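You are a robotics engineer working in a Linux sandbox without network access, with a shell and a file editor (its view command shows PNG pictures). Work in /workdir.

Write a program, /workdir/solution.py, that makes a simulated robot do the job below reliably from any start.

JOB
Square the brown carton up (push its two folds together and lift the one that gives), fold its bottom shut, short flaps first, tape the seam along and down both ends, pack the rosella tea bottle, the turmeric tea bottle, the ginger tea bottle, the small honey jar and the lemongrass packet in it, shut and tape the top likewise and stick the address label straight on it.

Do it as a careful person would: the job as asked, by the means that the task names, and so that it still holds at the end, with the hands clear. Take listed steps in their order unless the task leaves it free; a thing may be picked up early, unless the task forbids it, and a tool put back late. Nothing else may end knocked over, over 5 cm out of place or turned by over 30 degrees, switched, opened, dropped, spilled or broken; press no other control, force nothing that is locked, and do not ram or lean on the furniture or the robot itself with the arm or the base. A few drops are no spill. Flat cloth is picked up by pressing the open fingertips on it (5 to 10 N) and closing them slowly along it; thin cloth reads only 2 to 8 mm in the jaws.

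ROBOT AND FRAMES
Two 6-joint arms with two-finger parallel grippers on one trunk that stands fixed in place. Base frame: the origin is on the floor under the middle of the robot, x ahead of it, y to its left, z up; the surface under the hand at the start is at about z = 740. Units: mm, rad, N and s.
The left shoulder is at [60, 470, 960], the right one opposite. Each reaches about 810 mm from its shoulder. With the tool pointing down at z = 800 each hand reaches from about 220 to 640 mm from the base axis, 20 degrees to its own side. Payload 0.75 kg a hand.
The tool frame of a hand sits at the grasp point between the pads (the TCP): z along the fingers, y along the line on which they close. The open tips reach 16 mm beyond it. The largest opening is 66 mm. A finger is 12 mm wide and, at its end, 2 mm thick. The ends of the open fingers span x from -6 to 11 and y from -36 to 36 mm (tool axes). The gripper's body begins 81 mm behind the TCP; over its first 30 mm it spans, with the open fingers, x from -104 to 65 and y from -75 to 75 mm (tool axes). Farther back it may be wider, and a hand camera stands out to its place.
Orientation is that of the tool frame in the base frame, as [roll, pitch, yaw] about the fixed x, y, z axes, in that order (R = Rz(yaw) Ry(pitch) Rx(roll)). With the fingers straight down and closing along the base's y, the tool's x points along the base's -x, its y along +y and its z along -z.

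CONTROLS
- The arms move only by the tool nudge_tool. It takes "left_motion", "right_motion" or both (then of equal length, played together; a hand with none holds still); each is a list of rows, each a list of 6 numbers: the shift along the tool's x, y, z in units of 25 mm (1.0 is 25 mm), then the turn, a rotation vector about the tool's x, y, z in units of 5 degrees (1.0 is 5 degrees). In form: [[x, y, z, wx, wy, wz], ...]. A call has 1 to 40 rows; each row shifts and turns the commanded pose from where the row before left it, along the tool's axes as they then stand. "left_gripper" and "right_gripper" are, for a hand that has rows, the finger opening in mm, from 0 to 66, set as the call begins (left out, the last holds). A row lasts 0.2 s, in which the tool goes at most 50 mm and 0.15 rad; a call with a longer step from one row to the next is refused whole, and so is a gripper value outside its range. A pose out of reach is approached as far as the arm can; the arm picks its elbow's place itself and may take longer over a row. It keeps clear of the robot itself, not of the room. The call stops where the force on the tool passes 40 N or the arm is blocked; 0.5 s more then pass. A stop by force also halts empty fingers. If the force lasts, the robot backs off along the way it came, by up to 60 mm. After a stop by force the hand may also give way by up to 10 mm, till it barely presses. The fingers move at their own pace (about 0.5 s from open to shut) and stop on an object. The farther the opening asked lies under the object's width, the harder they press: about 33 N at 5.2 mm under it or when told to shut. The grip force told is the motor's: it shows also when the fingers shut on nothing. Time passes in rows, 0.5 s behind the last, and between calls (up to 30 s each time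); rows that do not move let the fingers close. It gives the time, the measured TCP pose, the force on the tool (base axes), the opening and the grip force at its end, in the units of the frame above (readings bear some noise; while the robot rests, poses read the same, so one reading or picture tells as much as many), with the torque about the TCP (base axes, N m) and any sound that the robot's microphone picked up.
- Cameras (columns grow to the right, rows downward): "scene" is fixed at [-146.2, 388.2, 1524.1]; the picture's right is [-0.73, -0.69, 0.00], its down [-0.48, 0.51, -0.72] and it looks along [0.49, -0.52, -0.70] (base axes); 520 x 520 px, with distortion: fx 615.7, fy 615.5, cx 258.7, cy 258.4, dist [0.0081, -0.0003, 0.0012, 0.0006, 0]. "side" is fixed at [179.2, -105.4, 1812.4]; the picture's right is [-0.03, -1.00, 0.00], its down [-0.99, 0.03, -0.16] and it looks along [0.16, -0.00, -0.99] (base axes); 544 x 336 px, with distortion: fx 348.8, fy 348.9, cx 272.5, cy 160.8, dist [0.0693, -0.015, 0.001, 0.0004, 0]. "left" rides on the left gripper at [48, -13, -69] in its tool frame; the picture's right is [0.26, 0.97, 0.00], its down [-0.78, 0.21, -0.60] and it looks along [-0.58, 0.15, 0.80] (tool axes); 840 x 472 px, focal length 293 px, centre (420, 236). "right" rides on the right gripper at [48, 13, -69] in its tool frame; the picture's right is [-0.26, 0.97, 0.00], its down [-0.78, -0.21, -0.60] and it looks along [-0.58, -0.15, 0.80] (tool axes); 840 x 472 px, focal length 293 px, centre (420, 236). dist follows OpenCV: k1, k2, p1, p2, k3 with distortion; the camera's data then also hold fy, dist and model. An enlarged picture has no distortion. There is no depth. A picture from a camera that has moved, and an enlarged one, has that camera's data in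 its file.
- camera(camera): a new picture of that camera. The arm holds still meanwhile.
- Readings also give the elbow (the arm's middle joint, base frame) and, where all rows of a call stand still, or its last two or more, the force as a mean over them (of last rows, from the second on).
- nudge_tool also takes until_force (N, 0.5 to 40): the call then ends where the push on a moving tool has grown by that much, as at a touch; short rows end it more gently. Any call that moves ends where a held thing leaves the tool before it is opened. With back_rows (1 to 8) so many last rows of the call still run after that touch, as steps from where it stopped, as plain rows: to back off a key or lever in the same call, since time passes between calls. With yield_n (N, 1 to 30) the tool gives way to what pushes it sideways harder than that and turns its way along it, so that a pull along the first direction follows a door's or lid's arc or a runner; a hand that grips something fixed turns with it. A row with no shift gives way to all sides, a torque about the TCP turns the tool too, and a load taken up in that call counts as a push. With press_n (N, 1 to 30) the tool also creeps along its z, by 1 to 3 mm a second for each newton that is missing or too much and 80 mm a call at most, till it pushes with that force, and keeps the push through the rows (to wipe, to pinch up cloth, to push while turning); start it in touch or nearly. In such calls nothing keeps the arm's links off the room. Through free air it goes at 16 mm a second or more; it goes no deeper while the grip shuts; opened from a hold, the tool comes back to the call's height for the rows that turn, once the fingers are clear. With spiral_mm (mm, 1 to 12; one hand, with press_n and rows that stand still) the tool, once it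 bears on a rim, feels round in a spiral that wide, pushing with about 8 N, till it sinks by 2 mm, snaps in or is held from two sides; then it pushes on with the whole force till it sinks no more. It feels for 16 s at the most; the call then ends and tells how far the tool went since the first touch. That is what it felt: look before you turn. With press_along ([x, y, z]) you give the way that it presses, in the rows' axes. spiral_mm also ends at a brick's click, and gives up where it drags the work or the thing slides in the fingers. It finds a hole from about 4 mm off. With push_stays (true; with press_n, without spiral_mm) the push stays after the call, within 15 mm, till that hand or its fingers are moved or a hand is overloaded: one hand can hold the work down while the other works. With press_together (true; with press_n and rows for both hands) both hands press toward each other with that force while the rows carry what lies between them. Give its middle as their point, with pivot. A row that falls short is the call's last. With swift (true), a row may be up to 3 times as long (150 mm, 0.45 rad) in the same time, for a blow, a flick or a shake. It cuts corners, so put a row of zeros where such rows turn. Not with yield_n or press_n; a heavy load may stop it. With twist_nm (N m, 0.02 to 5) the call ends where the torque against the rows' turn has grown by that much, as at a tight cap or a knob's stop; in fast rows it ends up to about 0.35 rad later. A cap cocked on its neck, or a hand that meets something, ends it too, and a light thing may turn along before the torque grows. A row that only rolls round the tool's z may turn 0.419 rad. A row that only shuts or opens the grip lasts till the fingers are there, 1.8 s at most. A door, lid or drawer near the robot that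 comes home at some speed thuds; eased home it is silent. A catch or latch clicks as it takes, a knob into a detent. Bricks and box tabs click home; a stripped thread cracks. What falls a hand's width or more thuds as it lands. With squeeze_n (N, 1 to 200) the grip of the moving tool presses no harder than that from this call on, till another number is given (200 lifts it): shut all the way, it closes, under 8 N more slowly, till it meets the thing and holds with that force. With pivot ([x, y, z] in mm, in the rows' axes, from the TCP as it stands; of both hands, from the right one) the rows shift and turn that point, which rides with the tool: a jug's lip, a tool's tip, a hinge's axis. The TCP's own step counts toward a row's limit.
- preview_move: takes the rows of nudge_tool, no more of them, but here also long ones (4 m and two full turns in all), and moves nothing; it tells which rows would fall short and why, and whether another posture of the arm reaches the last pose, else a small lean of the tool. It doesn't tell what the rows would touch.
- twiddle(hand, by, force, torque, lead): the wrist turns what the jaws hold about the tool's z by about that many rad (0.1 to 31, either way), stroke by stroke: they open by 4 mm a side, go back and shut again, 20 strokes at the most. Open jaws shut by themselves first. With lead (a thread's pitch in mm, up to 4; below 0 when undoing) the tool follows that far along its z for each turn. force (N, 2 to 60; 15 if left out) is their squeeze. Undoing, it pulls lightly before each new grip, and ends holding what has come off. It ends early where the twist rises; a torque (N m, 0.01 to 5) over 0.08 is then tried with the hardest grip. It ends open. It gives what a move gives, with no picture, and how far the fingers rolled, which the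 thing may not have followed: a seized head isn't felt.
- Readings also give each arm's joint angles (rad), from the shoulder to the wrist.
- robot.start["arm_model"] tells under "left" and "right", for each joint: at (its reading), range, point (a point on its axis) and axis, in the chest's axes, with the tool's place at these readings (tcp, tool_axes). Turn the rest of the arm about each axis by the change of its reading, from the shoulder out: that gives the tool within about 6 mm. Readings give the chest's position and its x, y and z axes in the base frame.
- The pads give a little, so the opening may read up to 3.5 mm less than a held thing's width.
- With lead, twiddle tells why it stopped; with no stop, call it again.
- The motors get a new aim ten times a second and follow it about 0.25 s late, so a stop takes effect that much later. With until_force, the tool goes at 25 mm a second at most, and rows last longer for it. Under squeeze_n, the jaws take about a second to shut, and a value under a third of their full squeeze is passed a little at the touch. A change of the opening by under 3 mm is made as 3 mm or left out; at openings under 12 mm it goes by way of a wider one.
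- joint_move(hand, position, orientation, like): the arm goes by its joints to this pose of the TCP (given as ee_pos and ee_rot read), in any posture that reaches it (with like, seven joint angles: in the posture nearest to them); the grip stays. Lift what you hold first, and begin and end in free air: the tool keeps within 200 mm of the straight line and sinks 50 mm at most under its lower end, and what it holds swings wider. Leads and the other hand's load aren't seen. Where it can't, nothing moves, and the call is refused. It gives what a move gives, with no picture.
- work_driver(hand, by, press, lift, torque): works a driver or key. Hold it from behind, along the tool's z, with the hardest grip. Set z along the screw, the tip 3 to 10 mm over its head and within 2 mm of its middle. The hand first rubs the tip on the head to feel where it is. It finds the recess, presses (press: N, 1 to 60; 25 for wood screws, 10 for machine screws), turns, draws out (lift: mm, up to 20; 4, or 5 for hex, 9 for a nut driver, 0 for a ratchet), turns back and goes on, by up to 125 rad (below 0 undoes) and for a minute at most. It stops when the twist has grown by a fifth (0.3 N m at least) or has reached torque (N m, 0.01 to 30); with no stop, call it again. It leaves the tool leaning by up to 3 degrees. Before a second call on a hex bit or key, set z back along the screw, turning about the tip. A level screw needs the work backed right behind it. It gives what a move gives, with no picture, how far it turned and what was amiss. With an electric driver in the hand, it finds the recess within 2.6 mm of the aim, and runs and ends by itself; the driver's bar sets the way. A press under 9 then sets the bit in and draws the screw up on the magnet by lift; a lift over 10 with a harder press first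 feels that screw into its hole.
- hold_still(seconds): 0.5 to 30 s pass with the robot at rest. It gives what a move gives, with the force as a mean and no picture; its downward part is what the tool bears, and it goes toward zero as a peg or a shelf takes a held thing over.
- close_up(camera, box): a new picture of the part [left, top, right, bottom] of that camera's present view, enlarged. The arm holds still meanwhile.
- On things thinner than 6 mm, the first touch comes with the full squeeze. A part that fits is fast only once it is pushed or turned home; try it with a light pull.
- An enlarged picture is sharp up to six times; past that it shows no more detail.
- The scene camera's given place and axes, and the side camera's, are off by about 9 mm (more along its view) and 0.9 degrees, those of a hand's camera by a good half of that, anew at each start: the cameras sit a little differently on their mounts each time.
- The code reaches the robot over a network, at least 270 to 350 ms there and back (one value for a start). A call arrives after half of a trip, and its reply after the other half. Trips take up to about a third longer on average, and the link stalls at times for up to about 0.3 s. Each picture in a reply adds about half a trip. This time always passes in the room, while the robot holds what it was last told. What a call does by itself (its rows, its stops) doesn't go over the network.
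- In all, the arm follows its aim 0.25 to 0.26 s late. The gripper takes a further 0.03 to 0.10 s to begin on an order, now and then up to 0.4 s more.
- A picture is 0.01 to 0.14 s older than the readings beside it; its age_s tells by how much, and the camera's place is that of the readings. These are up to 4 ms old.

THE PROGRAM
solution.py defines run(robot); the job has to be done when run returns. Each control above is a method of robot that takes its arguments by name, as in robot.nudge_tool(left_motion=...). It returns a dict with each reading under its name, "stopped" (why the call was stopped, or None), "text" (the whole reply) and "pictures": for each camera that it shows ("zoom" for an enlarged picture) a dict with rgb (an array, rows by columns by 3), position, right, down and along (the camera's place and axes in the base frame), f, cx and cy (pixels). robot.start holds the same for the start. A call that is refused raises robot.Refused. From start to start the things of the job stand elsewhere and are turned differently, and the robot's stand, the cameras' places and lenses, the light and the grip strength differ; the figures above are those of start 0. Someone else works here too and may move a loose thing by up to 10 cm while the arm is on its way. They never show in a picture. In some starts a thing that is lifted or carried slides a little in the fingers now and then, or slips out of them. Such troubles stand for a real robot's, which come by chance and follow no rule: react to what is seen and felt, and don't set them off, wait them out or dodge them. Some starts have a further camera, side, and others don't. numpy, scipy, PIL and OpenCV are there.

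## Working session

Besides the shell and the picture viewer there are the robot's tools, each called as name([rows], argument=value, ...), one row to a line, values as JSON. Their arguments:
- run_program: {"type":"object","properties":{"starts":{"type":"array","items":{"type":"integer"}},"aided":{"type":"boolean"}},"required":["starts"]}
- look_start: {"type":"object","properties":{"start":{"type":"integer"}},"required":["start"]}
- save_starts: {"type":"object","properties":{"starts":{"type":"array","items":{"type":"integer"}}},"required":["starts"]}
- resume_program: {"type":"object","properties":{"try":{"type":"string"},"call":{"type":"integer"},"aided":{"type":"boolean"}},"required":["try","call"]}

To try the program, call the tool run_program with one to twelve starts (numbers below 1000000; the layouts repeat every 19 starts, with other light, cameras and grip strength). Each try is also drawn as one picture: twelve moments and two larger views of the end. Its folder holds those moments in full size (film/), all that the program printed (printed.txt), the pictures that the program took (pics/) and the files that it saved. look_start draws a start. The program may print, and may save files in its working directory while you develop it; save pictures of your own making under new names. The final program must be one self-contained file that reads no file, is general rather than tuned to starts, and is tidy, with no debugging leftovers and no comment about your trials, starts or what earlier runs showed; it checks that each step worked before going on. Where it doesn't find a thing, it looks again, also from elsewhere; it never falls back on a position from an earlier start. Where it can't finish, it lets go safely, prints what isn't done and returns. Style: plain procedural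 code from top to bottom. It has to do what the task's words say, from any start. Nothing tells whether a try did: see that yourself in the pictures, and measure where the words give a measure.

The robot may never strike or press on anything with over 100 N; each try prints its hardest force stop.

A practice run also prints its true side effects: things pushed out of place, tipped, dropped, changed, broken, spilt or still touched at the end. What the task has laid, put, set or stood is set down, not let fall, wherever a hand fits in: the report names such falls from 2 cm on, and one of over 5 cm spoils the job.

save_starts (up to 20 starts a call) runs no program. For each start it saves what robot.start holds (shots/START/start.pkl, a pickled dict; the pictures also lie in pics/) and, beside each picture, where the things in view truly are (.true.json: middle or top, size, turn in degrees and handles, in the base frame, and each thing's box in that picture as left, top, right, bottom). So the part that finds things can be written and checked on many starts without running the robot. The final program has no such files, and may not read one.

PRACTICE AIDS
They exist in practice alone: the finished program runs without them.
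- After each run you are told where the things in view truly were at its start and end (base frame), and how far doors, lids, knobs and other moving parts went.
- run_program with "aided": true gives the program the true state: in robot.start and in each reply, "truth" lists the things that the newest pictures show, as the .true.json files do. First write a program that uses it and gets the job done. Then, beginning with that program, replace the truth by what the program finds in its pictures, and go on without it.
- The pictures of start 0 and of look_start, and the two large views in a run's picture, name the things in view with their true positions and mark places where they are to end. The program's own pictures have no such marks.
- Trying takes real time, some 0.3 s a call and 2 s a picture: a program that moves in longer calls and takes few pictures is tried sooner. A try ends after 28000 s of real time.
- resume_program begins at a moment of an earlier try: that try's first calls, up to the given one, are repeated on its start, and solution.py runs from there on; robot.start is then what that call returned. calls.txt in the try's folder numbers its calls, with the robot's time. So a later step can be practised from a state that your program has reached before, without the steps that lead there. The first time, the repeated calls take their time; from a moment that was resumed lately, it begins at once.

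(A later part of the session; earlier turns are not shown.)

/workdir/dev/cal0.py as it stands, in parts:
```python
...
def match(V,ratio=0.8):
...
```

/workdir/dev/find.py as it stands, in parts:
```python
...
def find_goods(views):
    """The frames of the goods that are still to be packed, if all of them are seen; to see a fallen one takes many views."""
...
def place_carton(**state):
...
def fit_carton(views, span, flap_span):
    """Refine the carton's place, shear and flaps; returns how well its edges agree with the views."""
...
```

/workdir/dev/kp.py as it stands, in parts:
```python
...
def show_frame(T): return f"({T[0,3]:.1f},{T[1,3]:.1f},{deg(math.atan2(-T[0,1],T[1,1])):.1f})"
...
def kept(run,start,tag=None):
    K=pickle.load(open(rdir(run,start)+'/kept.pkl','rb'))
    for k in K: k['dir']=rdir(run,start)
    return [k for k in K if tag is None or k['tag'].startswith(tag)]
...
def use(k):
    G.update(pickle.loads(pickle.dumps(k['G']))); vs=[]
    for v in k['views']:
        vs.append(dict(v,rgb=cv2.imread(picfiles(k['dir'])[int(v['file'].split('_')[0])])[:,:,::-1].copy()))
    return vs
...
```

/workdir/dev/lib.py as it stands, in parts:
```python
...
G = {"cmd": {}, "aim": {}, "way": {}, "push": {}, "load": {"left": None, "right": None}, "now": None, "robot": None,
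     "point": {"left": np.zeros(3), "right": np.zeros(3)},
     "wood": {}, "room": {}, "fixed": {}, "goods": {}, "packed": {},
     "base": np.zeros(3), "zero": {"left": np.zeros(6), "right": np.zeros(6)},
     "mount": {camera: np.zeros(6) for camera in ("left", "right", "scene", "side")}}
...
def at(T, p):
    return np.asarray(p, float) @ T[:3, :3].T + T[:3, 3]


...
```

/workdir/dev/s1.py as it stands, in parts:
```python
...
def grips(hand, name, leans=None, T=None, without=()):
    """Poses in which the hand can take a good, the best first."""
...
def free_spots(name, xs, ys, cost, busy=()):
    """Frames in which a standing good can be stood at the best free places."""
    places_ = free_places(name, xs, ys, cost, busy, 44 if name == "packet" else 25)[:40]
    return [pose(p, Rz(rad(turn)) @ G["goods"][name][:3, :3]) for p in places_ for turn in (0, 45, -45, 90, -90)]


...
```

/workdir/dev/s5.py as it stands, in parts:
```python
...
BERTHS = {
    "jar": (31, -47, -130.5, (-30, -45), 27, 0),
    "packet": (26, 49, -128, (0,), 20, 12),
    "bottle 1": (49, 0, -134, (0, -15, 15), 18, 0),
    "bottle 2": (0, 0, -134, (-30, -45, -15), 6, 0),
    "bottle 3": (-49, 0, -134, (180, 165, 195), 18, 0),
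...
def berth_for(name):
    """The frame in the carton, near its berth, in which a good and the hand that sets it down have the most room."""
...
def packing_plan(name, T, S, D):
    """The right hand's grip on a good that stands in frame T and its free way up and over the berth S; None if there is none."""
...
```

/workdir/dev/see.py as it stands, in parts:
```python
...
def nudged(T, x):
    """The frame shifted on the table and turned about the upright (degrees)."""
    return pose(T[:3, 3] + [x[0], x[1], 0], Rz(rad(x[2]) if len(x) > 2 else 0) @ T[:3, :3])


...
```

```bash
cd /workdir/dev; cat s4.py
```

```text
NOSE, ROLLER, HANDLE = np.array([153.5, -17, -29]), np.array([141.5, -50.5, 0]), np.array([-58, -17, -6])
SWIVEL = 40
GUN_STAND = pose([375, -490, TABLE + 29], Rz(rad(12)))


def on_gun(K, rise=0, turn=math.pi):
    """The hand's pose on the gun that lay in frame K and is raised about its nose; at first it swivels in the jaws."""
    return K @ pose(NOSE + Ry(rad(rise)) @ (G["handle"] - NOSE), Ry(rad(max(0, rise - SWIVEL))) @ down(turn))


def over_seam(B, y, z, pitch, x=0):
    """The hand's pose that brings the gun's roller to a point of the rim's frame."""
    return B @ pose([x, y, z], Rx(-rad(pitch)) @ np.column_stack([-Z, -Y, -X])) @ pose(-ROLLER) @ G["in gun"]


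def bear_gun(D):
    """Note the hand's pose in the frame of the gun that it carries."""
    G["in gun"], G["handle"] = D, np.array([D[0, 3], *HANDLE[1:]])
    G["point"]["right"], G["load"]["right"] = at(inv(D), ROLLER), (4.5, at(inv(D), [20, 0, 0]))


def holds_gun():
    return 17 < gap("right") < 30


def slide_path(K, goal, turn):
    return [on_gun(blend(K, goal, t), 2, turn) for t in np.linspace(0, 1, 9)]


def hoist_path():
    """From the reared gun to the gun that hangs beside the carton, the long way round, which unwinds the wrist."""
    B = G["carton"]["B"]
    first, last = raised(on_gun(GUN_STAND, 64), 30), over_seam(B, -175, 0, 0, -260)
    turn = math.pi + heading_of(B) - heading_of(GUN_STAND)
    return [pose(blend(first, last, t)[:3, 3], Rz(turn * t) @ on_gun(GUN_STAND, 64 + 26 * t)[:3, :3]) for t in np.linspace(0, 1, 9)]


def look_for_gun():
    rest("right")
    G["gun"] = sought(find_gun, "tape gun", [picture("right")] + views_of(G["gun"][:3, 3], 280, ()))


def grip_gun(turn):
    """Close on the lying gun's handle after a last look at it."""
    K = G["gun"]
    go("right", raised(on_gun(K, 0, turn), 75), 60)
    offset = settle("right", raised(on_gun(K, 0, turn), 45), (1, 1, 0), 1.5)
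    view, points = picture("right"), grid(*(K[:2, 3:] + [-220, 220]), TABLE + 36, 2)
    score, seen = places(chart([view], "blue", points), points, [((-88, -17), (64, 10), 0)], [heading_of(K)])[0]
    note("handle", round(score, 2), at(inv(K), seen[:3, 3])[:2]); keep("hover", [view])  #D
    if score < 0.3 or (np.abs(at(inv(K), seen[:3, 3])[:2]) > [22, 9]).any():
        raise Trouble("the tape gun is not where it was")
    mv("right", shifted(on_gun(K, 0, turn), offset), step=6)
    rel("right", [0, 0, 0], grip=0, rest=5, squeeze_n=200)
    st("gun gripped", ["right"])  #D
    if not holds_gun():
        raise Trouble("the tape gun is not in the jaws")


def leave_gun():
    G["load"]["right"], G["point"]["right"], G["handle"] = None, np.zeros(3), HANDLE
    set_grip("right", 60)
    withdraw("right")


def gauge_gun():
    """Measure how the gun hangs in the jaws."""
    K = tool("right") @ inv(G["in gun"])
    views = views_of(K[:3, 3], 200, ["right"])
    keep("gauge", views)  #D

    def hanging(x):
        return K @ pose(G["handle"] + [x[1], 0, x[2]], Ry(rad(x[0])) @ Rz(rad(x[3]))) @ pose(-G["handle"])

    for spans in ((10, 10, 6, 4), (20, 25, 8, 6)):
        x, score = fit(views, lambda x: [at(hanging(x), part) for part in GUN], spans, dark=True)
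        note("gauge", x, round(score, 2)); audit_gun(hanging(x))  #D
        if holds_gun() and score > 0.37:
            return bear_gun(inv(hanging(x)) @ tool("right"))
    raise Trouble("the tape gun does not hang right in the jaws")


def take_gun():
    """Slide the gun to where the arm can swing it, rear it up and lift it."""
    G["handle"], home = HANDLE, G.setdefault("gun home", G["gun"])
    if np.linalg.norm((home - G["gun"])[:3, 3]) > 35:
        G["gun home"] = G["gun"]
    if room_for("right", slide_path(G["gun"], GUN_STAND, math.pi), 22, []) < 0:
        grip_gun(0)
        mv("right", slide_path(G["gun"], GUN_STAND, 0) + [on_gun(GUN_STAND, 0, 0)], step=8, turn=0.05)
        leave_gun()
        G["gun"] = GUN_STAND
    grip_gun(math.pi)
    mv("right", slide_path(G["gun"], GUN_STAND, math.pi), step=8, turn=0.05)
    mv("right", [on_gun(GUN_STAND, rise) for rise in (10, 20, 30, 40, 50, 62)], step=12)
    if not holds_gun():
        raise Trouble("the tape gun slipped from the jaws")
    bear_gun(pose(HANDLE, Ry(-rad(SWIVEL)) @ down(math.pi)))
    del G["room"]["gun"]
    mv("right", hoist_path(), step=18)


def put_gun_back():
    """Stand the gun on its nose, lay it down and slide it to where it lay."""
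    home = G["gun home"]
    mv("right", hoist_path()[::-1], step=18)
    mv("right", on_gun(GUN_STAND, 62), step=5)
    G["load"]["right"], G["point"]["right"] = None, np.zeros(3)
    mv("right", [on_gun(GUN_STAND, rise) for rise in (50, 40, 30, 20, 10, 2)], step=10)
    for share in np.linspace(0, 1, 11):
        end = pose(home[:3, 3], blend(home, GUN_STAND, share)[:3, :3])
        if room_for("right", slide_path(GUN_STAND, end, math.pi), 22, []) > 0:
            mv("right", slide_path(GUN_STAND, end, math.pi) + [on_gun(end)], step=8, turn=0.05)
            note("gun turned by", round(deg(turn_between(home, end))))  #D
            break
    G["gun"] = end


def astride(z):
    """The left hand, open, with a fingertip on each long flap."""
    T = G["carton"]["B"] @ tip_at([0, 30, z], down(rad(-102), rad(50)))
    return leant(T, T[:3, 1])


def beside_seam(z):
    return leant(G["carton"]["B"] @ tip_at([52, -10, z], down(rad(-160), rad(42))))


def hold_shut(hand_at, opening, heights):
    """Press the left hand's fingertips down on the long flaps."""
    for z, push in heights:
        mv("left", hand_at(z), push=[0, 0, -push], grip=opening, step=10 if z > 25 else 5, rest=2 * (z < 5))
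    st("hold", ["left"]); cs()  #D
    if not -9 < (tool("left") - hand_at(0))[2, 3] < 14:
        raise Trouble("the flaps are not held shut")


def roller():
    """Where the gun's roller is, along the seam and over the rim."""
    return at(inv(G["carton"]["B"]) @ tool("right"), G["point"]["right"])[1:]


def roll(stations, push=(0, 0), step=5, **options):
    """Roll the gun through stations (y, z, pitch) while the left hand holds the carton against it; returns what was heard."""
    B = G["carton"]["B"]
    pushes = {"right": B[:3, :3] @ [0, *push], "left": B[:3, :3] @ [0, max(0, -0.6 * push[0]), -15]}
    move(G["aim"]["left"], [over_seam(B, *s) for s in stations], step, push=pushes, **options)
    heard = str(G["now"].get("heard"))
    audit_roller(stations[-1], push, heard)  #D
    if not holds_gun() or np.abs(roller() - stations[-1][:2]).max() > max(27, 3.4 * abs(push[0])):
        raise Trouble("the tape gun does not follow the carton")
    return heard


def tape_end(side, heights, pitch):
    """Roll the gun along an end wall through these heights, and press harder where the tape is not heard to unwind."""
    roll([(135 * side, heights[0], pitch), (124 * side, heights[0], pitch)], step=4)
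    push = 8
    for z in heights:
        while "rip" not in roll([(124 * side, z, pitch)], (-push * side, 0), rest=2) and push < 11:
            push += 1.5


def tape_top(stations):
    """Roll along the seam; downward the arm is stiff, so the aim follows the height at which the roller is found."""
    for y in stations:
        if roller()[1] < -2:
            raise Trouble("the tape gun is not on the flaps")
        roll([(y, roller()[1], 0)], (1, -8), rest=1)


def first_pitch():
    """How far the gun's nose can be turned toward the far end before the hand nears the board or the end of its reach."""
    B, butt = G["carton"]["B"], carried(inv(G["in gun"]), np.array([[-143, -17, 0, 20.0]]))
    for pitch in (-24, -21, -18, -15):
        if room_for("right", [over_seam(B, -138, z, pitch) for z in (-51, 8)], 22, G["room"]["board"], butt) > 12:
            return pitch
    return -12


def lay_tape():
    """One strip up the far end, along the seam and down the near end, where the blade cuts it."""
    B, pitch = G["carton"]["B"], first_pitch()
    go("left", astride(80), 66)
    hold_shut(astride, 66, ((60, 0), (40, 2), (20, 8), (4, 13), (2, 16)))
    mv("right", [over_seam(B, -152, -30, -5, -110), over_seam(B, -146, -51, pitch + 5)], step=18)
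    gauge_gun()
    tape_end(-1, (-51, -29, -7), pitch)
    roll([(-130, -5, pitch), (-132, 8, pitch), (-128, 22, pitch / 2), (-118, 34, 0)], step=4)
    gauge_gun()
    roll([(-105, 28, 0), (-101, 13, 0)], step=3)
    tape_top((-101, -101, -80, -48))
    rel("left", [0, 0, 0], rest=2)
    rel("left", [0, 20, 35], step=10)
    hold_shut(beside_seam, 0, ((30, 0), (2, 0), (2, 12)))
    tape_top((-10, 30, 70, 100, 116))
    roll([(130, 24, 5), (138, 18, 60)], turn=0.06)
    gauge_gun()
    roll([(140, 0, 60)])
    tape_end(1, (-15, -33, -53), 60)
    for pitch in (48, 40, 33, 26):
        if "snap" in roll([(124, -53, pitch)], (-6.5, 0), turn=0.03):
            return
    raise Trouble("the blade does not cut the tape")


def leave_seam():
    """Take the gun off the carton, from wherever it is, and then the left hand."""
    B, (y, z) = G["carton"]["B"], roller()
    pitch = deg(math.atan2(*-(inv(B) @ G["aim"]["right"] @ inv(G["in gun"]))[1:3, 0]))
    out = y + 30 * np.sign(y) * (z < 5)
    if np.abs(G["aim"]["right"] - hoist_path()[-1]).max() > 1:
        mv("right", over_seam(B, out, z + 8, pitch), step=6)
        mv("right", [over_seam(B, out, 40, max(0, min(pitch, 30))), over_seam(B, min(out, -60), 50, 0, -220), hoist_path()[-1]], step=18)
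    rel("left", [0, 0, 0], rest=2)
    rel("left", [0, 30, 60], step=10)
    rest("left")


def tape_shares(views):
    """On how much of the seam and of both ends tape is seen, by its colour against the card beside it."""
    B, slope, xs = G["carton"]["B"], math.tan(rad(G["carton"]["shear"])), (-50, -12, 12, 50)
    faces = [(Z, [[(x, y, 3) for x in xs] for y in range(-100, 101, 10)])]
    faces += [(side * Y, [[(x, side * 113.5 + x * slope, z) for x in xs] for z in (-14, -22, -30, -38)]) for side in (-1, 1)]
    shares = []
    for normal, cells in faces:
        points, seen = at(B, cells), False
        for view in views:
            if unit(view["T"][:3, 3] - points.mean((0, 1))) @ B[:3, :3] @ normal > 0.2:
                c = sampled(view, cv2.blur(tint(view), (3, 3)), points)[..., 1:]
                tape, card = c[:, 1:3], c[:, [0, 3]]
                seen = seen | ((tape - card < [-0.08, -0.12]).all(-1) & (np.abs(card + [0.05, 0]) < [0.12, 0.22]).all(-1))
        shares.append(np.mean(np.atleast_2d(seen).any(1)))
    note("taped", np.round(shares, 2).tolist())  #D
    return shares


def tape_seam():
    """Tape the folded flaps, put the gun back and see that the tape lies as it should."""
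    for _ in range(5):
        try:
            take_gun()
            try:
                gauge_gun()
                lay_tape()
            except Trouble as why:
                note("TROUBLE", why)  #D
            leave_seam()
            if holds_gun():
                gauge_gun()
                put_gun_back()
        except Trouble as why:
            note("TROUBLE", why)  #D
            if holds_gun() and tool("right")[2, 3] > TABLE + 60:
                put_gun_back()
        leave_gun()
        look_for_gun()
        place_carton(flaps=[70, 70, 90, 90])
        views = look_at_carton(15, 30, out=160)
        if min(tape_shares(views)) > 0.9:
            return place_carton(flaps=[90, 90, 90, 90])
    raise Trouble("the tape does not hold")
```

```bash
cd /workdir/dev; cat room.py; for r in 080 082; do for d in ../runs/${r}_start*; do s=${d##*start}; echo -n "$r $s: "; ./lg $r $s 5 5 -g "taped" | grep taped | tr '\n' ' '; echo; done; done
```

```text
REST = {"left": pose([360, 430, 1000], down(rad(-80), rad(20))), "right": pose([360, -440, 1080], down(rad(80), rad(20)))}


def solid(T, xs, ys, zs, radius=0):
    """A box in a frame, grown by a radius."""
    low, high = np.array([xs, ys, zs], float).T
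    return inv(T @ pose((low + high) / 2)), (high - low) / 2, radius


def furnish(near, far):
    """The table, the board behind it and the robot's own stand as obstacles."""
    world, wide = np.eye(4), (-2000, 2000)
    G["room"]["table"] = [solid(world, (near, 2000), wide, (0, TABLE))]
    G["room"]["board"] = [solid(pose([far, 0, TABLE], Ry(rad(12))), (0, 300), (-480, 120), (0, 420))]
    G["room"]["stand"] = [solid(world, (-500, 172), wide, (0, 834))] + [solid(pose(p), (0, 0), (0, 0), (-130, -20), 88) for p in SHOULDER.values()]


def hand_balls(hand, opening):
    """Balls (x, y, z, radius) in the tool's axes that cover a hand and its wrist."""
    balls = [(51, -13 if hand == "left" else 13, -82, 18), (30, 0, -98, 14), (-58, 0, -118, 29), (-88, 0, -118, 29),
             (0, 0, -130, 42), (0, 0, -165, 42), (0, 0, -200, 47)]
    balls += [(x, y, -88, 15) for x in (-12, 12) for y in np.linspace(-62, 62, 7)]
    for z in (13, 5, -6, -20, -38, -60):
        r = 0.2 * (16 - z) + 1.5
        wide = 6 + 0.34 * (16 - z) - r
        balls += [(x, side * (opening / 2 + r - 1), z, r) for side in (-1, 1) for x in (-wide, wide)]
    return np.array(balls, float)


def carried(T, balls):
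    return np.c_[at(T, balls[:, :3]), balls[:, 3]]


def arm_balls(hand, q, opening):
    T, elbow, wrist = fk(hand, q)
    forearm = np.c_[np.linspace(wrist, elbow, 7)[1:], np.full(6, 42)]
    return np.vstack([carried(T, hand_balls(hand, opening)), forearm])


def distance(balls, solids):
    """The least gap between balls and solids."""
    if not solids:
        return 1000.0
    frames, halves, radii = (np.array(column) for column in zip(*solids))
    d = np.abs(balls[:, :3] @ frames[:, :3, :3].transpose(0, 2, 1) + frames[:, None, :3, 3]) - halves[:, None]
    return float((np.linalg.norm(np.maximum(d, 0), axis=2) + np.minimum(d.max(2), 0) - radii[:, None] - balls[:, 3]).min())


def obstacles(*without):
    return [s for name, solids in G["room"].items() if not name.startswith(without) for s in solids]


def posture(hand, T, flip=False):
    """Joint angles for a pose that lies well within the arm's reach, else None."""
    q = ik(hand, T, flip)
    if q is None or np.linalg.norm(at(T, [0, 0, -HAND]) - SHOULDER[hand]) > 599 or abs(q[4]) < 0.15:
        return None
    return q if within(q - G["zero"][hand], 0.06) else None


def room_for(hand, poses, opening, solids, load=None):
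    """The least gap that the arm and its load keep at these poses; -1000 if one is out of reach."""
    postures = [posture(hand, T) for T in poses]
    if any(q is None for q in postures) or (len(poses) > 1 and np.abs(np.diff(postures, axis=0)).max() > 2.5):
        return -1000.0
    balls = [arm_balls(hand, q, opening) for q in postures] + ([] if load is None else [carried(T, load) for T in poses])
    return distance(np.vstack(balls), solids)


def route(hand, start, goal):
    """Joint angles at which to stop on a free way to the goal."""
    other = "left" if hand == "right" else "right"
    solids, others = obstacles(), arm_balls(other, joints(other), gap(other))

    def room(q):
        balls = arm_balls(hand, q, gap(hand))
        apart = np.linalg.norm(balls[:, None, :3] - others[:, :3], axis=2) - balls[:, 3:] - others[:, 3]
        return min(distance(balls, solids), apart.min() - 25)

    ends = [(fk(hand, q)[0][:3, 3], room(q)) for q in (start, goal)]

    def free(q):
        need = min(25, *(gap_ + 0.15 * np.linalg.norm(fk(hand, q)[0][:3, 3] - p) for p, gap_ in ends)) - 4
        return within(q - G["zero"][hand], 0.01) and room(q) > need

    chance = np.random.default_rng(0)
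    for spread in np.linspace(0, 0.7, 1500):
        vias = [start + (goal - start) * t + chance.normal(0, spread, 6) for t in (0.25, 0.75)] if spread else []
        legs = list(zip([start] + vias, vias + [goal]))
        if all(free(q) and q[2] > 0.45 for q in vias) and all(
                free(q) for a, b in legs for q in np.linspace(a, b, 3 + int(np.abs(b - a).max() / 0.05))[1:-1]):
            return [q for a, b in legs for q in np.linspace(a, b, 2 + int((np.abs(b - a) * [1, 1, 1, 0.8, 1, 0.3]).max() / 0.9))[1:]]
    raise Trouble(f"the {hand} hand finds no free way")


def set_grip(hand, opening, **options):
    return rel(hand, [0, 0, 0], grip=opening, rest=3, **options)


def go(hand, T, opening=None, flip=False):
    """Take an empty hand to a pose by a free way, its fingers set first."""
    if opening is not None and abs(gap(hand) - opening) > 2:
        set_grip(hand, opening, squeeze_n=200)
    goal = ik(hand, T, flip)
    if goal is None:
        raise Trouble(f"the {hand} hand cannot reach {np.round(T[:3, 3])}")
    for q in route(hand, joints(hand), goal):
        swing(hand, q)


def rest(*hands):
    for hand in hands or SHOULDER:
        if np.abs(G["aim"][hand] - REST[hand]).max() > 0.01:
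            go(hand, REST[hand], 66)


def withdraw(*hands):
    """Back the hands out along their fingers and upward, as far as they can."""
    for hand in hands:
        back = -G["aim"][hand][:3, 2]
        for shift in (40 * back + 30 * Z, 40 * back, 20 * back):
            if ik(hand, shifted(G["aim"][hand], shift)) is not None:
                rel(hand, shift, step=10)
                break


def tip_at(point, R, end=(4, 0, 16)):
    """The pose with the fingers' ends at a point."""
    return pose(np.asarray(point, float) - R @ end, R)


def leant(T, axis=None):
    """A pose of the left hand, leant about its fingertips toward the shoulder as far as the arm needs to reach it."""
    tip = at(T, (2, 0, 15))
    toward = np.cross(SHOULDER["left"] - tip, T[:3, 2])
    for angle in range(20):
        P = tip_at(tip, rotv(toward if axis is None else axis * (axis @ toward), rad(angle)) @ T[:3, :3], (2, 0, 15))
        if np.linalg.norm(at(P, [0, 0, -HAND]) - SHOULDER["left"]) < 600:
            break
    return P


def bearing(hand, point):
    return math.atan2(point[1] - SHOULDER[hand][1], point[0] - SHOULDER[hand][0])
080 1: taped [0.29, 0.0, 0.0] 
080 10: 
080 11: taped [0.14, 0.0, 0.0] 
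080 12: taped [0.19, 0.0, 0.0] 
080 13: 
080 15: 
080 18: 
080 4: 
080 5: 
080 6: taped [0.14, 0.0, 0.0] 
080 7: taped [0.29, 0.0, 0.0] 
080 9: 
082 10: taped [0.29, 0.0, 0.0] 
082 13: taped [0.1, 0.0, 0.0] 
082 15: taped [0.1, 0.0, 0.0] 
082 17: taped [0.19, 0.0, 0.0] 
082 18: taped [0.52, 0.0, 0.0] taped [1.0, 0.0, 0.0] taped [0.67, 0.0, 0.0] 
082 21: taped [0.1, 0.0, 0.0] 
082 3: taped [0.19, 0.0, 0.0] 
082 4: taped [0.14, 0.0, 0.0] 
082 5: taped [0.05, 0.0, 0.0] 
082 6: taped [0.1, 0.0, 0.0] 
082 7: taped [0.19, 0.0, 0.0] 
082 9: 
```

```bash
cd /workdir/dev; cat > t18.py <<'EOF'
exec(open('/workdir/dev/kp.py').read())
K=kept(82,13,'goods')
k=[k for k in K if k['n']>790][0]
v=use(k); find_goods(v)
print({n:show_frame(T) for n,T in G['goods'].items()}, show_frame(G['label']), G['table'], G['carton']['flaps'], show_frame(G['carton']['B']))
name='bottle 2'
S,D=berth_for(name)
middle=at(G["carton"]["B"], [190, 110, 0])
spots = free_spots(name, (215, 480), (-10, 140), lambda p: 0.5 * np.linalg.norm((p - middle)[:2]))
for T in spots[::5]:
    print(T[:2,3],[len(grips('right',name,(l,),T)) for l in (6,12,18,24)], bool(packing_plan(name,T,S,D)))
EOF
python3 t18.py
```

```text
{'bottle 2': '(441.7,204.3,-0.0)', 'bottle 3': '(589.5,357.0,-0.0)'} (565.8,76.7,23.6) {'near': np.float64(275.0), 'left': np.float64(405.0), 'far': np.float64(745.0)} [-40.92 -33.98   2.06   0.98] (369.6,-161.4,67.7)
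berth bottle 2 6.3 [  -0.   -4. -134.]
[335.  50.] [0, 0, 0, 0] False
[335.  65.] [0, 1, 0, 0] False
[350.  50.] [0, 0, 0, 0] False
[350.  65.] [0, 1, 0, 0] False
[335.  35.] [0, 0, 0, 0] False
[350.  35.] [0, 0, 0, 0] False
[335.  80.] [0, 2, 2, 0] False
[365.  50.] [0, 0, 0, 0] False
[350.  80.] [0, 0, 3, 2] False
[365.  65.] [0, 1, 1, 0] False
[365.  35.] [0, 0, 0, 0] False
[365.  80.] [0, 0, 2, 3] False
[350.  20.] [0, 0, 0, 0] False
[335.  20.] [0, 0, 0, 0] False
[335.  95.] [0, 0, 5, 6] False
[350.  95.] [0, 0, 3, 5] False
[380.  50.] [0, 0, 0, 0] False
[380.  65.] [0, 0, 1, 0] False
[365.  20.] [0, 0, 0, 0] False
[380.  35.] [0, 0, 0, 0] False
[365.  95.] [0, 0, 0, 5] False
[380.  80.] [0, 0, 3, 4] False
[380.  20.] [0, 0, 0, 0] False
[335. 110.] [0, 0, 0, 5] False
[350. 110.] [0, 0, 0, 5] False
[395.  50.] [0, 0, 0, 0] False
[395.  65.] [0, 0, 1, 1] False
[380.  95.] [0, 0, 0, 3] False
[395.  35.] [0, 0, 0, 0] False
[365. 110.] [0, 0, 0, 3] False
[395.  80.] [0, 0, 0, 5] False
[365.   5.] [0, 0, 0, 0] False
[380.   5.] [0, 0, 0, 0] False
[395.  20.] [0, 0, 0, 0] False
[380. 110.] [0, 0, 0, 0] False
[395.  95.] [0, 0, 0, 3] False
[335. 125.] [0, 0, 0, 3] False
[350. 125.] [0, 0, 0, 0] False
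[350.   5.] [0, 0, 0, 0] False
[410.  50.] [0, 0, 1, 0] False
```

```bash
cd /workdir/dev; cat > t18.py <<'EOF'
exec(open('/workdir/dev/kp.py').read())
K=kept(82,13,'goods')
k=[k for k in K if k['n']>790][0]
v=use(k); find_goods(v)
name='bottle 2'
for lean in (6,12,15,18,24):
  for h in (-90,-75,-60,-45,-30,-15,0,15):
    BERTHS[name]=(0,0,-134,(h,),lean,0); print(lean,h,end=' ')
    S,D=berth_for(name)
EOF
python3 t18.py; cat dry2.py dryx.py
```

```text
6 -90 berth bottle 2 3.8 [  -2.   -2. -134.]
6 -75 berth bottle 2 3.7 [  -4.   -8. -134.]
6 -60 berth bottle 2 4.0 [  -2.   -2. -134.]
6 -45 berth bottle 2 5.8 [  -2.   -4. -134.]
6 -30 berth bottle 2 6.3 [  -0.   -4. -134.]
6 -15 berth bottle 2 6.3 [  -0.   -4. -134.]
6 0 berth bottle 2 6.3 [  -0.   -4. -134.]
6 15 berth bottle 2 6.3 [  -0.   -4. -134.]
12 -90 berth bottle 2 3.7 [  -4.   -8. -134.]
12 -75 berth bottle 2 3.7 [  -4.   -8. -134.]
12 -60 berth bottle 2 3.9 [  -2.   -2. -134.]
12 -45 berth bottle 2 5.8 [  -2.   -4. -134.]
12 -30 berth bottle 2 6.3 [  -0.   -4. -134.]
12 -15 berth bottle 2 6.3 [  -0.   -4. -134.]
12 0 berth bottle 2 6.3 [  -0.   -4. -134.]
12 15 berth bottle 2 6.3 [  -0.   -4. -134.]
15 -90 berth bottle 2 3.7 [  -4.   -8. -134.]
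15 -75 berth bottle 2 3.7 [  -4.   -8. -134.]
15 -60 berth bottle 2 3.8 [  -2.   -2. -134.]
15 -45 berth bottle 2 5.8 [  -2.   -4. -134.]
15 -30 berth bottle 2 6.3 [  -0.   -4. -134.]
15 -15 berth bottle 2 6.3 [  -0.   -4. -134.]
15 0 berth bottle 2 6.3 [  -0.   -4. -134.]
15 15 berth bottle 2 6.3 [  -0.   -4. -134.]
18 -90 berth bottle 2 3.7 [  -4.   -8. -134.]
18 -75 berth bottle 2 3.7 [  -4.   -8. -134.]
18 -60 berth bottle 2 3.8 [  -2.   -2. -134.]
18 -45 berth bottle 2 5.8 [  -2.   -4. -134.]
18 -30 berth bottle 2 6.3 [  -0.   -4. -134.]
18 -15 berth bottle 2 6.3 [  -0.   -4. -134.]
18 0 berth bottle 2 4.6 [   2.   -4. -134.]
18 15 berth bottle 2 4.6 [   2.   -4. -134.]
24 -90 berth bottle 2 3.6 [  -4.   -6. -134.]
24 -75 berth bottle 2 3.7 [  -4.   -8. -134.]
24 -60 berth bottle 2 3.8 [  -2.   -2. -134.]
24 -45 berth bottle 2 5.8 [  -2.   -4. -134.]
24 -30 berth bottle 2 6.3 [  -0.   -4. -134.]
24 -15 berth bottle 2 2.2 [   4.   -2. -134.]
24 0 berth bottle 2 -0.8 [   6.    0. -134.]
24 15 berth bottle 2 -1.3 [   6.    0. -134.]
#!/usr/bin/env python3
"""dry2.py layouts...: kinematic dry run of ../solution.py, finders replaced by the truth"""
import sys,pickle,os,time,numpy as np
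sys.path.insert(0,'/workdir/dev')
from lay import things
os.makedirs('/tmp/dry'+sys.argv[1],exist_ok=True); os.chdir('/tmp/dry'+sys.argv[1])
NEAR={1:280,7:240,10:260,11:230,13:270}
def one(s):
    M={}; exec(compile(open('/workdir/solution.py').read(),'solution.py','exec'),M); globals().update({k:v for k,v in M.items() if k not in('things','os','time','sys')})
    d=things(s); s0=pickle.load(open(f'/workdir/shots/{s}/start.pkl','rb'))
    class R:
        class Refused(Exception): pass
        def __init__(s):
            s.now={k:v for k,v in s0.items() if k!='pictures'}; s.start=dict(s.now)
            s.T={h:pose(s.now[h+'_ee_pos'],Rot.from_euler('xyz',s.now[h+'_ee_rot']).as_matrix()) for h in SHOULDER}
            s.q={h:np.delete(np.array(s.now[h+'_joint angles']),2) for h in SHOULDER}
        def reply(s,dt):
            r=s.now=dict(s.now,stopped=None); r['time_s']+=dt
            for h in SHOULDER:
                T=fk(h,s.q[h])[0]; r[h+'_ee_pos']=list(T[:3,3]); r[h+'_ee_rot']=list(Rot.from_matrix(T[:3,:3]).as_euler('xyz')); r[h+'_joint angles']=list(np.insert(s.q[h],2,0))
            return r
        def nudge_tool(s,**k):
            for h in SHOULDER:
                for row in k.get(h+'_motion',[]):
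                    n=len(k[h+'_motion']); row=np.array(row)
                    if np.linalg.norm(row[:3])>2 or np.linalg.norm(row[3:])*rad(5)>0.15: note('DRY: row too long',row)
                    s.T[h]=s.T[h]@pose(row[:3]*25,Rot.from_rotvec(row[3:]*rad(5)).as_matrix())
                    q=follow(h,[s.T[h]],s.q[h],0)
                    if q is None: note('DRY: unreachable',h,s.T[h][:3,3].round())
                    else: s.q[h]=q[0]
                if h+'_gripper' in k:
                    g=k[h+'_gripper']
                    if g==0 and k.get('squeeze_n',200) in (7.5,22,200) and 'held' in s.__dict__ and s.held: g=s.held; s.held=None
                    elif g==0 and s.now[h+'_finger_gap'] not in (66,) and k.get('squeeze_n') in (3,6,12,200): g=min(s.now[h+'_finger_gap'],3) if k['squeeze_n']!=3 else s.now[h+'_finger_gap']
                    s.now[h+'_finger_gap']=g
            return s.reply(1+0.2*n)
        def joint_move(s,hand,position,orientation,like):
            s.T[hand]=pose(position,Rot.from_euler('xyz',orientation).as_matrix()); s.q[hand]=np.delete(like,2); return s.reply(3)
        def hold_still(s,seconds): return s.reply(seconds)
    r=R()
    M['lag']=lambda *a:np.zeros(6); M['give']=lambda *a:np.zeros(6)
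    def calibrate():
        near=NEAR.get(s,185); G['table']={'near':near,'left':420,'far':max(600,d['address label']['centre'][0]+110)}; furnish(near,G['table']['far']); G['room']['unknown']=[]; rest(); return []
    M['calibrate']=calibrate; M['views_of']=lambda *a,**k:[]; M['picture']=lambda *a,**k:{}; M['close_view']=lambda *a,**k:{}; M['keep']=lambda *a:0
    M['fit_frame']=M['audit_goods']=M['audit_carton']=M['cs']=M['st']=lambda *a,**k:0
    M['chart']=lambda views,c,p:np.zeros(p.shape[:2],np.float32); M['refined']=lambda v,T,*a,**k:(T,0.9)
    def fr(t,dy=0): return pose([*t['centre'][:2],TABLE],Rz(rad(t['yaw']+dy)))
    def places(values,points,shapes,yaws=(0,),number=1,allowed=1):
        c=shapes[0][0]
        if c==(0,-75): return [(1,G['flat'] if 'flat' in G else fr(d.get('brown carton',{'centre':[460 if s==1 else 420,-150 if s==1 else -250],'yaw':-90}),90))]
        if c==(36,8.5): return [(1,fr(d.get('blue tape gun',{'centre':[NEAR.get(s,185)+200,-490],'yaw':10})))]
        return [(1,fr(d['address label'],90))]
    M['places']=places
    def find_goods(views):
        for kind in GOODS:
            for n,t in zip([n for n,T in G['goods'].items() if n.startswith(kind) and T is None],[t for k,t in d.items() if k.endswith(kind)]): stand_good(n,fr(t))
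        return G['goods']
    def last_look(hand,kind,T): r.held=GOODS[kind]['widths'][attitude_of(T)]; return T
    M['find_goods']=find_goods; M['last_look']=last_look
    def spots_of(*a): return []
    M['spots_of']=spots_of; M['fit_carton']=lambda *a:0.5
    if os.path.exists('/workdir/dev/dryx.py'): exec(open('/workdir/dev/dryx.py').read(),dict(globals(),M=M,r=r,d=d,s=s))
    t=time.time(); M['run'](r); print('##',s,'cpu %.0f'%(time.time()-t)); print(''.join(l for l in open('log.txt') if not l.startswith(('flat ','gun ','label ','bottle [','jar [','packet [','last look'))).replace('  ',' '),end='')
for s in map(int,sys.argv[1:]): one(s)
for k in ('audit_gun','spy','audit_held','audit_packed','audit_label','audit_roller'): M[k]=lambda *a:0
M['KEPT'].append({})
M['fit']=lambda v,m,spans,*a,**k:(np.zeros(len(spans)),np.float32(0.6))
_g=M['grip_gun']
def gg(turn): r.held=22; _g(turn)
M['grip_gun']=gg
_p=M['places']
def pl(values,points,shapes,*a,**k):
    if shapes[0][0]==(-88,-17): return [(1,G['gun'])]
    if shapes[0][0]==(36,8.5) and 'gun' in G: return [(1,shifted(G['gun'],[0,0,-29]))]
    return _p(values,points,shapes,*a,**k)
M['places']=pl
_r=M['roll']
M['roll']=lambda *a,**k:(_r(*a,**k),'rip snap')[1]
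M['tape_shares']=lambda v:[1,1,1] if G['step']!=5 else [0,0,0]
def sp(views,kind,xs,ys,n,floor=None,_s=M['spots_of']):
    if floor is not None: return [(1,pose([np.mean(xs),np.mean(ys),TABLE],G['packed']['packet'][:3,:3] if kind=='packet' else np.eye(3)))]
    return _s(views,kind,xs,ys,n)
M['spots_of']=sp
M['views_of']=lambda *a,**k:[{}]
M['note']=lambda *a,_n=M['note']: None if a and str(a[0]) in('roll','gauge','held','handle','inside','==','peak','plan','standing room','berth','pack') else _n(*a)
M['label_offset']=lambda v,s: pose([0,0,0])
```

```bash
cd /workdir/dev; for r in 080 082; do for d in ../runs/${r}_start*; do s=${d##*start}; echo -n "$r $s: "; ./lg $r $s -g "^carton|^==" | python3 -c "
import sys,re
out=[];last=None
for l in sys.stdin:
    if l.startswith('=='): out.append('|'+l.split()[1]+':'); last=None; continue
    m=re.match(r'carton ([\d.]+) #(\d+)',l)
    if m:
        if last==m[2]: out[-1]+='>'+m[1][2:]
        else: out.append(m[1][2:])
        last=m[2]
print(' '.join(out).replace('|0: ','').replace(': ',':'))"; done; done; for r in 082; do for d in ../runs/${r}_start*; do s=${d##*start}; echo -n "$r $s: "; ./lj $r $s 1 1 | grep -E "^(88|100|115|128|136|92) " | sed -E 's/^([0-9]+) .*e=\[[^ ]+ ([^ ]+) ([^]]+)\].*C=\[[0-9]+ ([-0-9]+).* [lr]w=([0-9]+).*/\1:\5(\4;\2,\3)/' | tr '\n' ' '; echo; done; done
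```

```text
080 1: |1:42>51 |2:54 |3:61 58 64 |4:48 |5:51 |6:49 51 51 50 50 50 50 |7:56 56 56 56 |8:45 |9:44
080 10: |1:
080 11: |1:49 |2:53 |3:58 55 60 |4:47 |5:48 |6:46 47 46 46 47 46 |7:52 54 54 51 |8:37 |9:42
080 12: |1:49 |2:51 |3:56 57 64 |4:50 |5:51 |6:53 56 55 55 56 55 55 55 |7:53 52 52 38>57 |8:48 |9:45
080 13: |1:
080 15: |1:
080 18: |1:46 |2:52 |3:52 52 51 51 53 53 54 31>52 |4:
080 4: |1:
080 5: |1:
080 6: |1:52 |2:52 |3:45>51 54 53 61 |4:57 56 44 |5:49 |6:50 52
080 7: |1:43>53 |2:53 |3:57 57 55 61 |4:43>45 |5:50 |6:49
080 9: |1:
082 10: |1:50 |2:54 |3:60 58 66 |4:48 |5:51 |6:51 52 52 52 52 52 52 |7:56 57 55 52 |8:44>45 |9:44
082 13: |1:47 |2:53 |3:58 57 63 |4:46 |5:50 |6:48 50 50 49
082 15: |1:48 |2:53 |3:57 56 55 58 |4:44 |5:48 |6:44 46 46 46 45 45 |7:49 50 49 49 |8:39 39 |9:38
082 17: |1:47 |2:52 |3:58 58 56 62 |4:45 |5:49 |6:49 52 51 51 51 51 50 |7:57 56 57 53 |8:42 |9:41
082 18: |1:50 |2:56 |3:58 56 64 |4:49 |5:56 45 55
082 21: |1:53 |2:49 |3:56 54 59 |4:48 |5:47 |6:48 49 49 49 49 48 |7:54 52 53 54 |8:41 |9:42
082 3: |1:49 |2:50 |3:55 53 55 |4:49 |5:48 |6:48 50 50 50 50 50 |7:56 52 53 53 |8:45 |9:43
082 4: |1:43 |2:49 |3:53 51 56 |4:44 |5:44 |6:45 47 47 47 46 47 |7:52 52 52 51 |8:40 |9:38
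082 5: |1:50 |2:51 |3:57 55 56 63 |4:48 |5:49 |6:49 51 50 50 50 50 |7:53 52 54 53 |8:42>44 |9:43
082 6: |1:40>49 |2:53 |3:37>49 52 56 56 57 60 55 55 61 |4:44>45 |5:49 |6:48 51 50 50 50 50 |7:54 55 51 51 52 |8:40 |9:42
082 7: |1:47 |2:53 |3:55 55 52 60 |4:42>44>45 |5:47 |6:48 50 49 49 49 49 49 48 |7:52 53 52 |8:45 40>41 |9:42
082 9: |1:37 |2:40 |3:29>46 30>55 31>54 29>57 29>53 48 21>22>23
082 10: 88:91(-227;1,5) 100:100(-227;4,5) 115:122(-242;5,-2) 128:135(-244;-3,-7) 136:135(-231;-8,4) 92:91(-225;-1,-1) 
082 13: 88:89(-222;-2,6) 100:98(-221;3,9) 115:124(-246;5,-3) 128:135(-241;-4,-7) 136:135(-226;-6,6) 92:90(-221;-1,-1) 
082 15: 88:92(-228;2,5) 100:101(-228;6,5) 115:121(-239;5,-1) 128:134(-237;-3,-8) 136:135(-223;-6,-1) 92:88(-216;0,1) 
082 17: 88:90(-255;-1,6) 100:99(-252;5,8) 115:120(-266;7,2) 128:134(-272;-4,-5) 136:135(-256;-7,1) 92:85(-238;0,1) 
082 18: 88:91(-225;1,6) 100:100(-224;5,7) 115:122(-239;5,-1) 128:135(-239;-3,-8) 136:135(-225;-5,4) 92:90(-219;0,0) 
082 21: 88:92(-238;1,5) 100:101(-237;5,5) 115:121(-250;5,-1) 128:135(-253;-3,-7) 136:135(-234;-6,-1) 92:88(-227;1,0) 
082 3: 88:92(-228;1,5) 100:102(-228;8,5) 115:119(-230;9,2) 128:131(-231;-4,-8) 136:135(-223;-6,-1) 92:87(-216;0,-1) 
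082 4: 88:90(-266;1,5) 100:99(-263;4,7) 115:121(-277;6,1) 128:132(-274;-2,-6) 136:135(-263;-5,1) 92:88(-256;1,0) 
082 5: 88:92(-268;1,5) 100:100(-264;6,5) 115:120(-273;7,1) 128:135(-283;-1,-5) 136:135(-270;-3,8) 92:92(-266;0,0) 
082 6: 88:92(-229;2,4) 100:100(-228;3,5) 115:119(-234;2,-4) 128:122(-208;-4,-6) 136:130(-206;-6,-7) 92:76(-181;-1,2) 
082 7: 88:93(-230;3,4) 100:103(-229;9,3) 115:119(-230;9,1) 128:130(-229;-5,-9) 136:135(-222;-6,-4) 92:86(-211;0,0) 
082 9: 88:91(-245;0,5) 100:98(-241;2,7) 115:120(-250;4,-2) 128:120(-218;-2,-6) 136:118(-191;-4,-6) 92:68(-153;1,1) 
```

```bash
cd /workdir/dev; cat > t19.py <<'EOF'
exec(open('/workdir/dev/kp.py').read())
for run,s,ns in ((82,9,(259,286,460)),(82,6,None)):
  for k in kept(run,s,'carton')[:None if ns else 2]:
    if ns and k['n'] not in ns: continue
    v=use(k); bel=dict(G['carton']); print(s,k['n'],show_frame(bel['B']),bel['shear'],bel['flaps'])
    for search,turn,sh in ((25,0,0),(45,0,0),(45,0,-8),(45,0,-16),(60,0,-8),(60,0,-16),(60,0,-22),(100,0,0)):
        place_carton(**dict(bel,B=nudged(bel['B'],[0,0,turn]),shear=bel['shear']+sh)); t=time.time()
        sc=fit_carton(v,search,0 if k['G']['step']==1 else 15); print('  ',search,turn,sh,round(float(sc),2),show_frame(G['carton']['B']),round(G['carton']['shear']),G['carton']['flaps'].round(),round(time.time()-t,1))
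EOF
python3 t19.py
```

```text
9 259 (270.7,-232.9,-0.0) -4 (0, 0, 0, 0)
   25 0 0 0.37 (264.7,-213.6,-3.2) 2 [0. 0. 0. 0.] 1.1
   45 0 0 0.37 (264.4,-213.8,-3.1) 2 [0. 0. 0. 0.] 1.2
   45 0 -8 0.47 (267.1,-178.2,-3.3) -21 [0. 0. 0. 0.] 1.2
   45 0 -16 0.47 (268.5,-179.4,-3.4) -22 [0. 0. 0. 0.] 1.1
   60 0 -8 0.45 (267.3,-178.3,-3.3) -21 [0. 0. 0. 0.] 1.5
   60 0 -16 0.47 (267.5,-178.9,-3.7) -22 [0. 0. 0. 0.] 1.5
   60 0 -22 0.47 (268.3,-179.4,-3.4) -22 [0. 0. 0. 0.] 1.5
   100 0 0 0.36 (265.2,-198.0,-2.8) -11 [0. 0. 0. 0.] 2.4
9 286 (355.0,-160.0,68.0) -0.8000000000000003 [0. 0. 0. 0.]
   25 0 0 0.4 (355.9,-150.0,66.5) -1 [0. 0. 0. 0.] 0.9
   45 0 0 0.4 (350.1,-147.1,66.4) -5 [0. 0. 0. 1.] 1.0
   45 0 -8 0.45 (341.7,-141.3,66.4) -13 [ 0.  6. -7. -1.] 1.0
   45 0 -16 0.57 (332.9,-134.1,66.5) -22 [-0.  1.  1. -1.] 1.3
   60 0 -8 0.46 (337.7,-138.3,66.4) -17 [ 1.  7. -7. -3.] 1.5
   60 0 -16 0.56 (333.1,-133.7,66.4) -22 [ 1.  0.  1. -0.] 1.8
   60 0 -22 0.56 (333.0,-133.7,66.5) -22 [ 0. -0.  0. -1.] 1.6
   100 0 0 0.41 (355.5,-150.2,66.5) -1 [0. 0. 0. 0.] 1.9
9 460 (356.0,-155.0,68.3) -5.153333333333337 [ 2.48 -2.85 -5.64 10.84]
   25 0 0 0.21 (368.7,-183.5,60.7) -3 [ 2. -3. -6. 11.] 1.1
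   45 0 0 0.22 (349.5,-204.5,58.7) -1 [ 2. -3. -6. 11.] 1.3
   45 0 -8 0.2 (322.6,-184.5,57.8) -16 [ 2. -3. -6. 11.] 1.3
   45 0 -16 0.2 (298.3,-166.1,56.8) -23 [ 2. -3. -6. 11.] 1.1
   60 0 -8 0.2 (322.7,-185.4,57.7) -14 [ 2. -3. -6. 11.] 1.4
   60 0 -16 0.2 (300.7,-166.4,57.0) -25 [ 2. -3. -6. 11.] 1.4
   60 0 -22 0.2 (343.7,-191.5,60.3) -27 [ 2. -3. -6. 11.] 1.3
   100 0 0 0.21 (365.3,-181.1,59.4) 1 [ 2. -3. -6. 11.] 1.9
6 215 (271.0,-215.6,-0.0) -4 (0, 0, 0, 0)
   25 0 0 0.4 (270.7,-202.7,-3.0) -8 [0. 0. 0. 0.] 0.9
   45 0 0 0.49 (272.5,-194.0,-3.4) -13 [0. 0. 0. 0.] 1.3
   45 0 -8 0.49 (272.6,-194.2,-3.3) -13 [0. 0. 0. 0.] 1.2
   45 0 -16 0.5 (272.5,-194.1,-3.3) -13 [0. 0. 0. 0.] 1.3
   60 0 -8 0.5 (272.2,-195.1,-3.3) -14 [0. 0. 0. 0.] 1.5
   60 0 -16 0.5 (272.2,-195.2,-3.3) -14 [0. 0. 0. 0.] 1.5
   60 0 -22 0.44 (274.4,-186.4,-3.2) -21 [0. 0. 0. 0.] 1.5
   100 0 0 0.4 (269.9,-219.2,-2.9) 3 [0. 0. 0. 0.] 2.7
6 242 (355.0,-160.0,68.0) -15.693333333333333 [0. 0. 0. 0.]
   25 0 0 0.53 (356.7,-156.5,68.7) -17 [ 1. -0.  0.  0.] 1.1
   45 0 0 0.53 (356.3,-156.6,68.6) -16 [ 0.  0. -0.  1.] 1.3
   45 0 -8 0.53 (357.7,-156.5,68.4) -17 [ 1. -1. -1.  0.] 1.4
   45 0 -16 0.42 (372.7,-167.4,69.4) -31 [-9. -3.  3.  0.] 1.4
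   60 0 -8 0.52 (358.6,-154.8,69.1) -17 [ 3. -2. -1. -1.] 1.5
   60 0 -16 0.44 (369.2,-162.7,69.2) -27 [ -4.   0. -17.   0.] 1.4
   60 0 -22 0.39 (380.2,-158.4,75.1) -41 [0. 0. 2. 0.] 1.4
   100 0 0 0.52 (356.3,-156.8,68.5) -16 [-0.  3. -1.  2.] 2.0
```

```bash
cd /workdir/dev; for r in 080 082; do for d in ../runs/${r}_start*; do s=${d##*start}; for st in 3 7; do ./lg $r $s $st $st -g "^carton|^peak|TROUB" | python3 -c "
import sys,re
out=[]
for l in sys.stdin:
    m=re.match(r'carton .*flaps \[([^]]*)\].*th (\d+) \[(.*)\]',l)
    if m:
        f=m[1].split(); t=[x.strip() for x in m[3].split(',')]
        out.append('[%s,%s|%s,%s th%s]'%(f[2],f[3],t[2].split('.')[0],t[3].split('.')[0],m[2]))
    elif l.startswith('peak'): out.append('p%+d:%d'%(int(l.split()[1]),float(l.split()[2])))
    elif l.startswith('TROU'): out.append('T')
if out: print('$s/$st',' '.join(out[:-1]))"; done; done; done
```

```text
1/3 [73,68|70,68 th87] p+1:160 p-1:166 [94,99|93,98 th87]
1/7 [73,67|64,69 th87] p+1:159 p-1:167 [89,83|80,84 th87] p-1:171 [89,86|82,84 th87]
11/3 [74,68|70,66 th87] p+1:159 p-1:166 [98,98|94,95 th87]
11/7 [76,68|63,71 th87] p+1:156 p-1:166 [92,86|80,86 th87] p-1:171 [92,88|83,86 th87]
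12/3 [77,76|79,69 th87] p+1:155 p-1:156 [91,94|90,93 th87]
12/7 [74,69|66,70 th87] p+1:159 p-1:165 [96,87|82,92 th87] p-1:171 [97,87|83,92 th87] [90,90|88,92 th88]
18/3 [82,72|85,71 th87] p+1:148 p-1:161 [86,94|88,95 th87] p+1:156 [93,92|96,95 th87] [93,91|95,95 th87] T [90,91|93,95 th88] [90,91|93,95 th88] T [90,91|93,95 th87] [90,94|94,95 th87]
6/3 [72,64|71,67 th87] [68,72|71,67 th87] p+1:166 p-1:161 [93,95|93,94 th87] [94,95|93,94 th87]
7/3 [87,69|86,68 th87] p-1:166 [69,96|69,95 th87] p+1:165 [98,96|98,95 th87]
10/3 [71,69|69,67 th87] p+1:163 p-1:165 [96,97|94,96 th87]
10/7 [73,68|64,68 th87] p+1:160 p-1:166 [90,86|81,84 th87] p-1:171 [90,87|82,84 th87]
13/3 [70,70|68,69 th87] p+1:164 p-1:164 [97,96|96,97 th87]
15/3 [90,69|86,67 th87] p-1:165 [72,102|69,100 th87] p+1:161 [95,97|96,95 th87]
15/7 [74,69|63,69 th87] p+1:158 p-1:166 [90,86|80,84 th87] p-1:171 [90,90|82,84 th87]
17/3 [88,69|87,67 th87] p-1:165 [71,121|70,122 th87] p+1:162 [97,97|96,95 th87]
17/7 [75,69|64,71 th88] p+1:157 p-1:165 [90,86|82,85 th88] p-1:171 [90,88|83,85 th88]
18/3 [72,69|70,68 th87] p+1:162 p-1:165 [95,95|94,95 th87]
21/3 [72,71|71,69 th87] p+1:161 p-1:163 [95,95|93,94 th87]
21/7 [74,68|64,70 th87] p+1:159 p-1:167 [89,86|81,85 th87] p-1:171 [89,86|82,85 th87]
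3/3 [72,68|71,67 th87] p+1:162 p-1:166 [91,98|94,97 th87]
3/7 [75,68|64,71 th87] p+1:157 p-1:166 [89,85|81,85 th87] p-1:171 [89,87|82,85 th87]
4/3 [73,70|71,68 th87] p+1:159 p-1:164 [94,99|92,95 th87]
4/7 [75,68|63,70 th87] p+1:157 p-1:167 [89,86|81,84 th87] p-1:171 [89,88|82,84 th87]
5/3 [82,69|81,67 th87] p+1:148 p-1:166 [86,96|85,94 th87] p+1:155 [95,95|95,94 th87]
5/7 [72,72|64,69 th87] p+1:161 p-1:161 [88,87|80,85 th87] p-1:168 [89,87|82,85 th87]
6/3 T [8,22|12,16 th78] [9,19|12,16 th78] [13,17|12,16 th77] T [30,34|28,32 th82] [28,34|28,32 th81] T [36,40|35,38 th84] [68,67|66,66 th87] p+1:166 p-1:167 [97,99|96,98 th87] [98,98|96,98 th87]
6/7 [95,68|63,90 th87] p-1:166 [73,94|90,69 th87] p+1:160 [98,85|80,93 th87] p-1:171 [93,87|82,88 th87]
7/3 [85,69|84,68 th87] p+1:144 p-1:165 [86,104|83,102 th87] p+1:152 [97,94|96,96 th87]
7/7 [76,69|64,71 th87] p+1:156 p-1:165 [91,87|82,85 th87]
9/3 [72,72|48,1 th85] [47,72|48,1 th85] p+1:171 p-1:161 [47,72|47,7 th85] [47,72|47,7 th85] p+1:171 p-1:161 [47,72|48,10 th85] [47,72|48,10 th85] p+1:171 p-1:161 [47,72|49,10 th84] [49,61|49,10 th84] p+1:171 p-1:171 T [49,61|155,10 th84] [-3,14|155,10 th84] [-6,11|155,10 th84] T [-6,11|101,13 th87] [-6,11|101,13 th87]
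```

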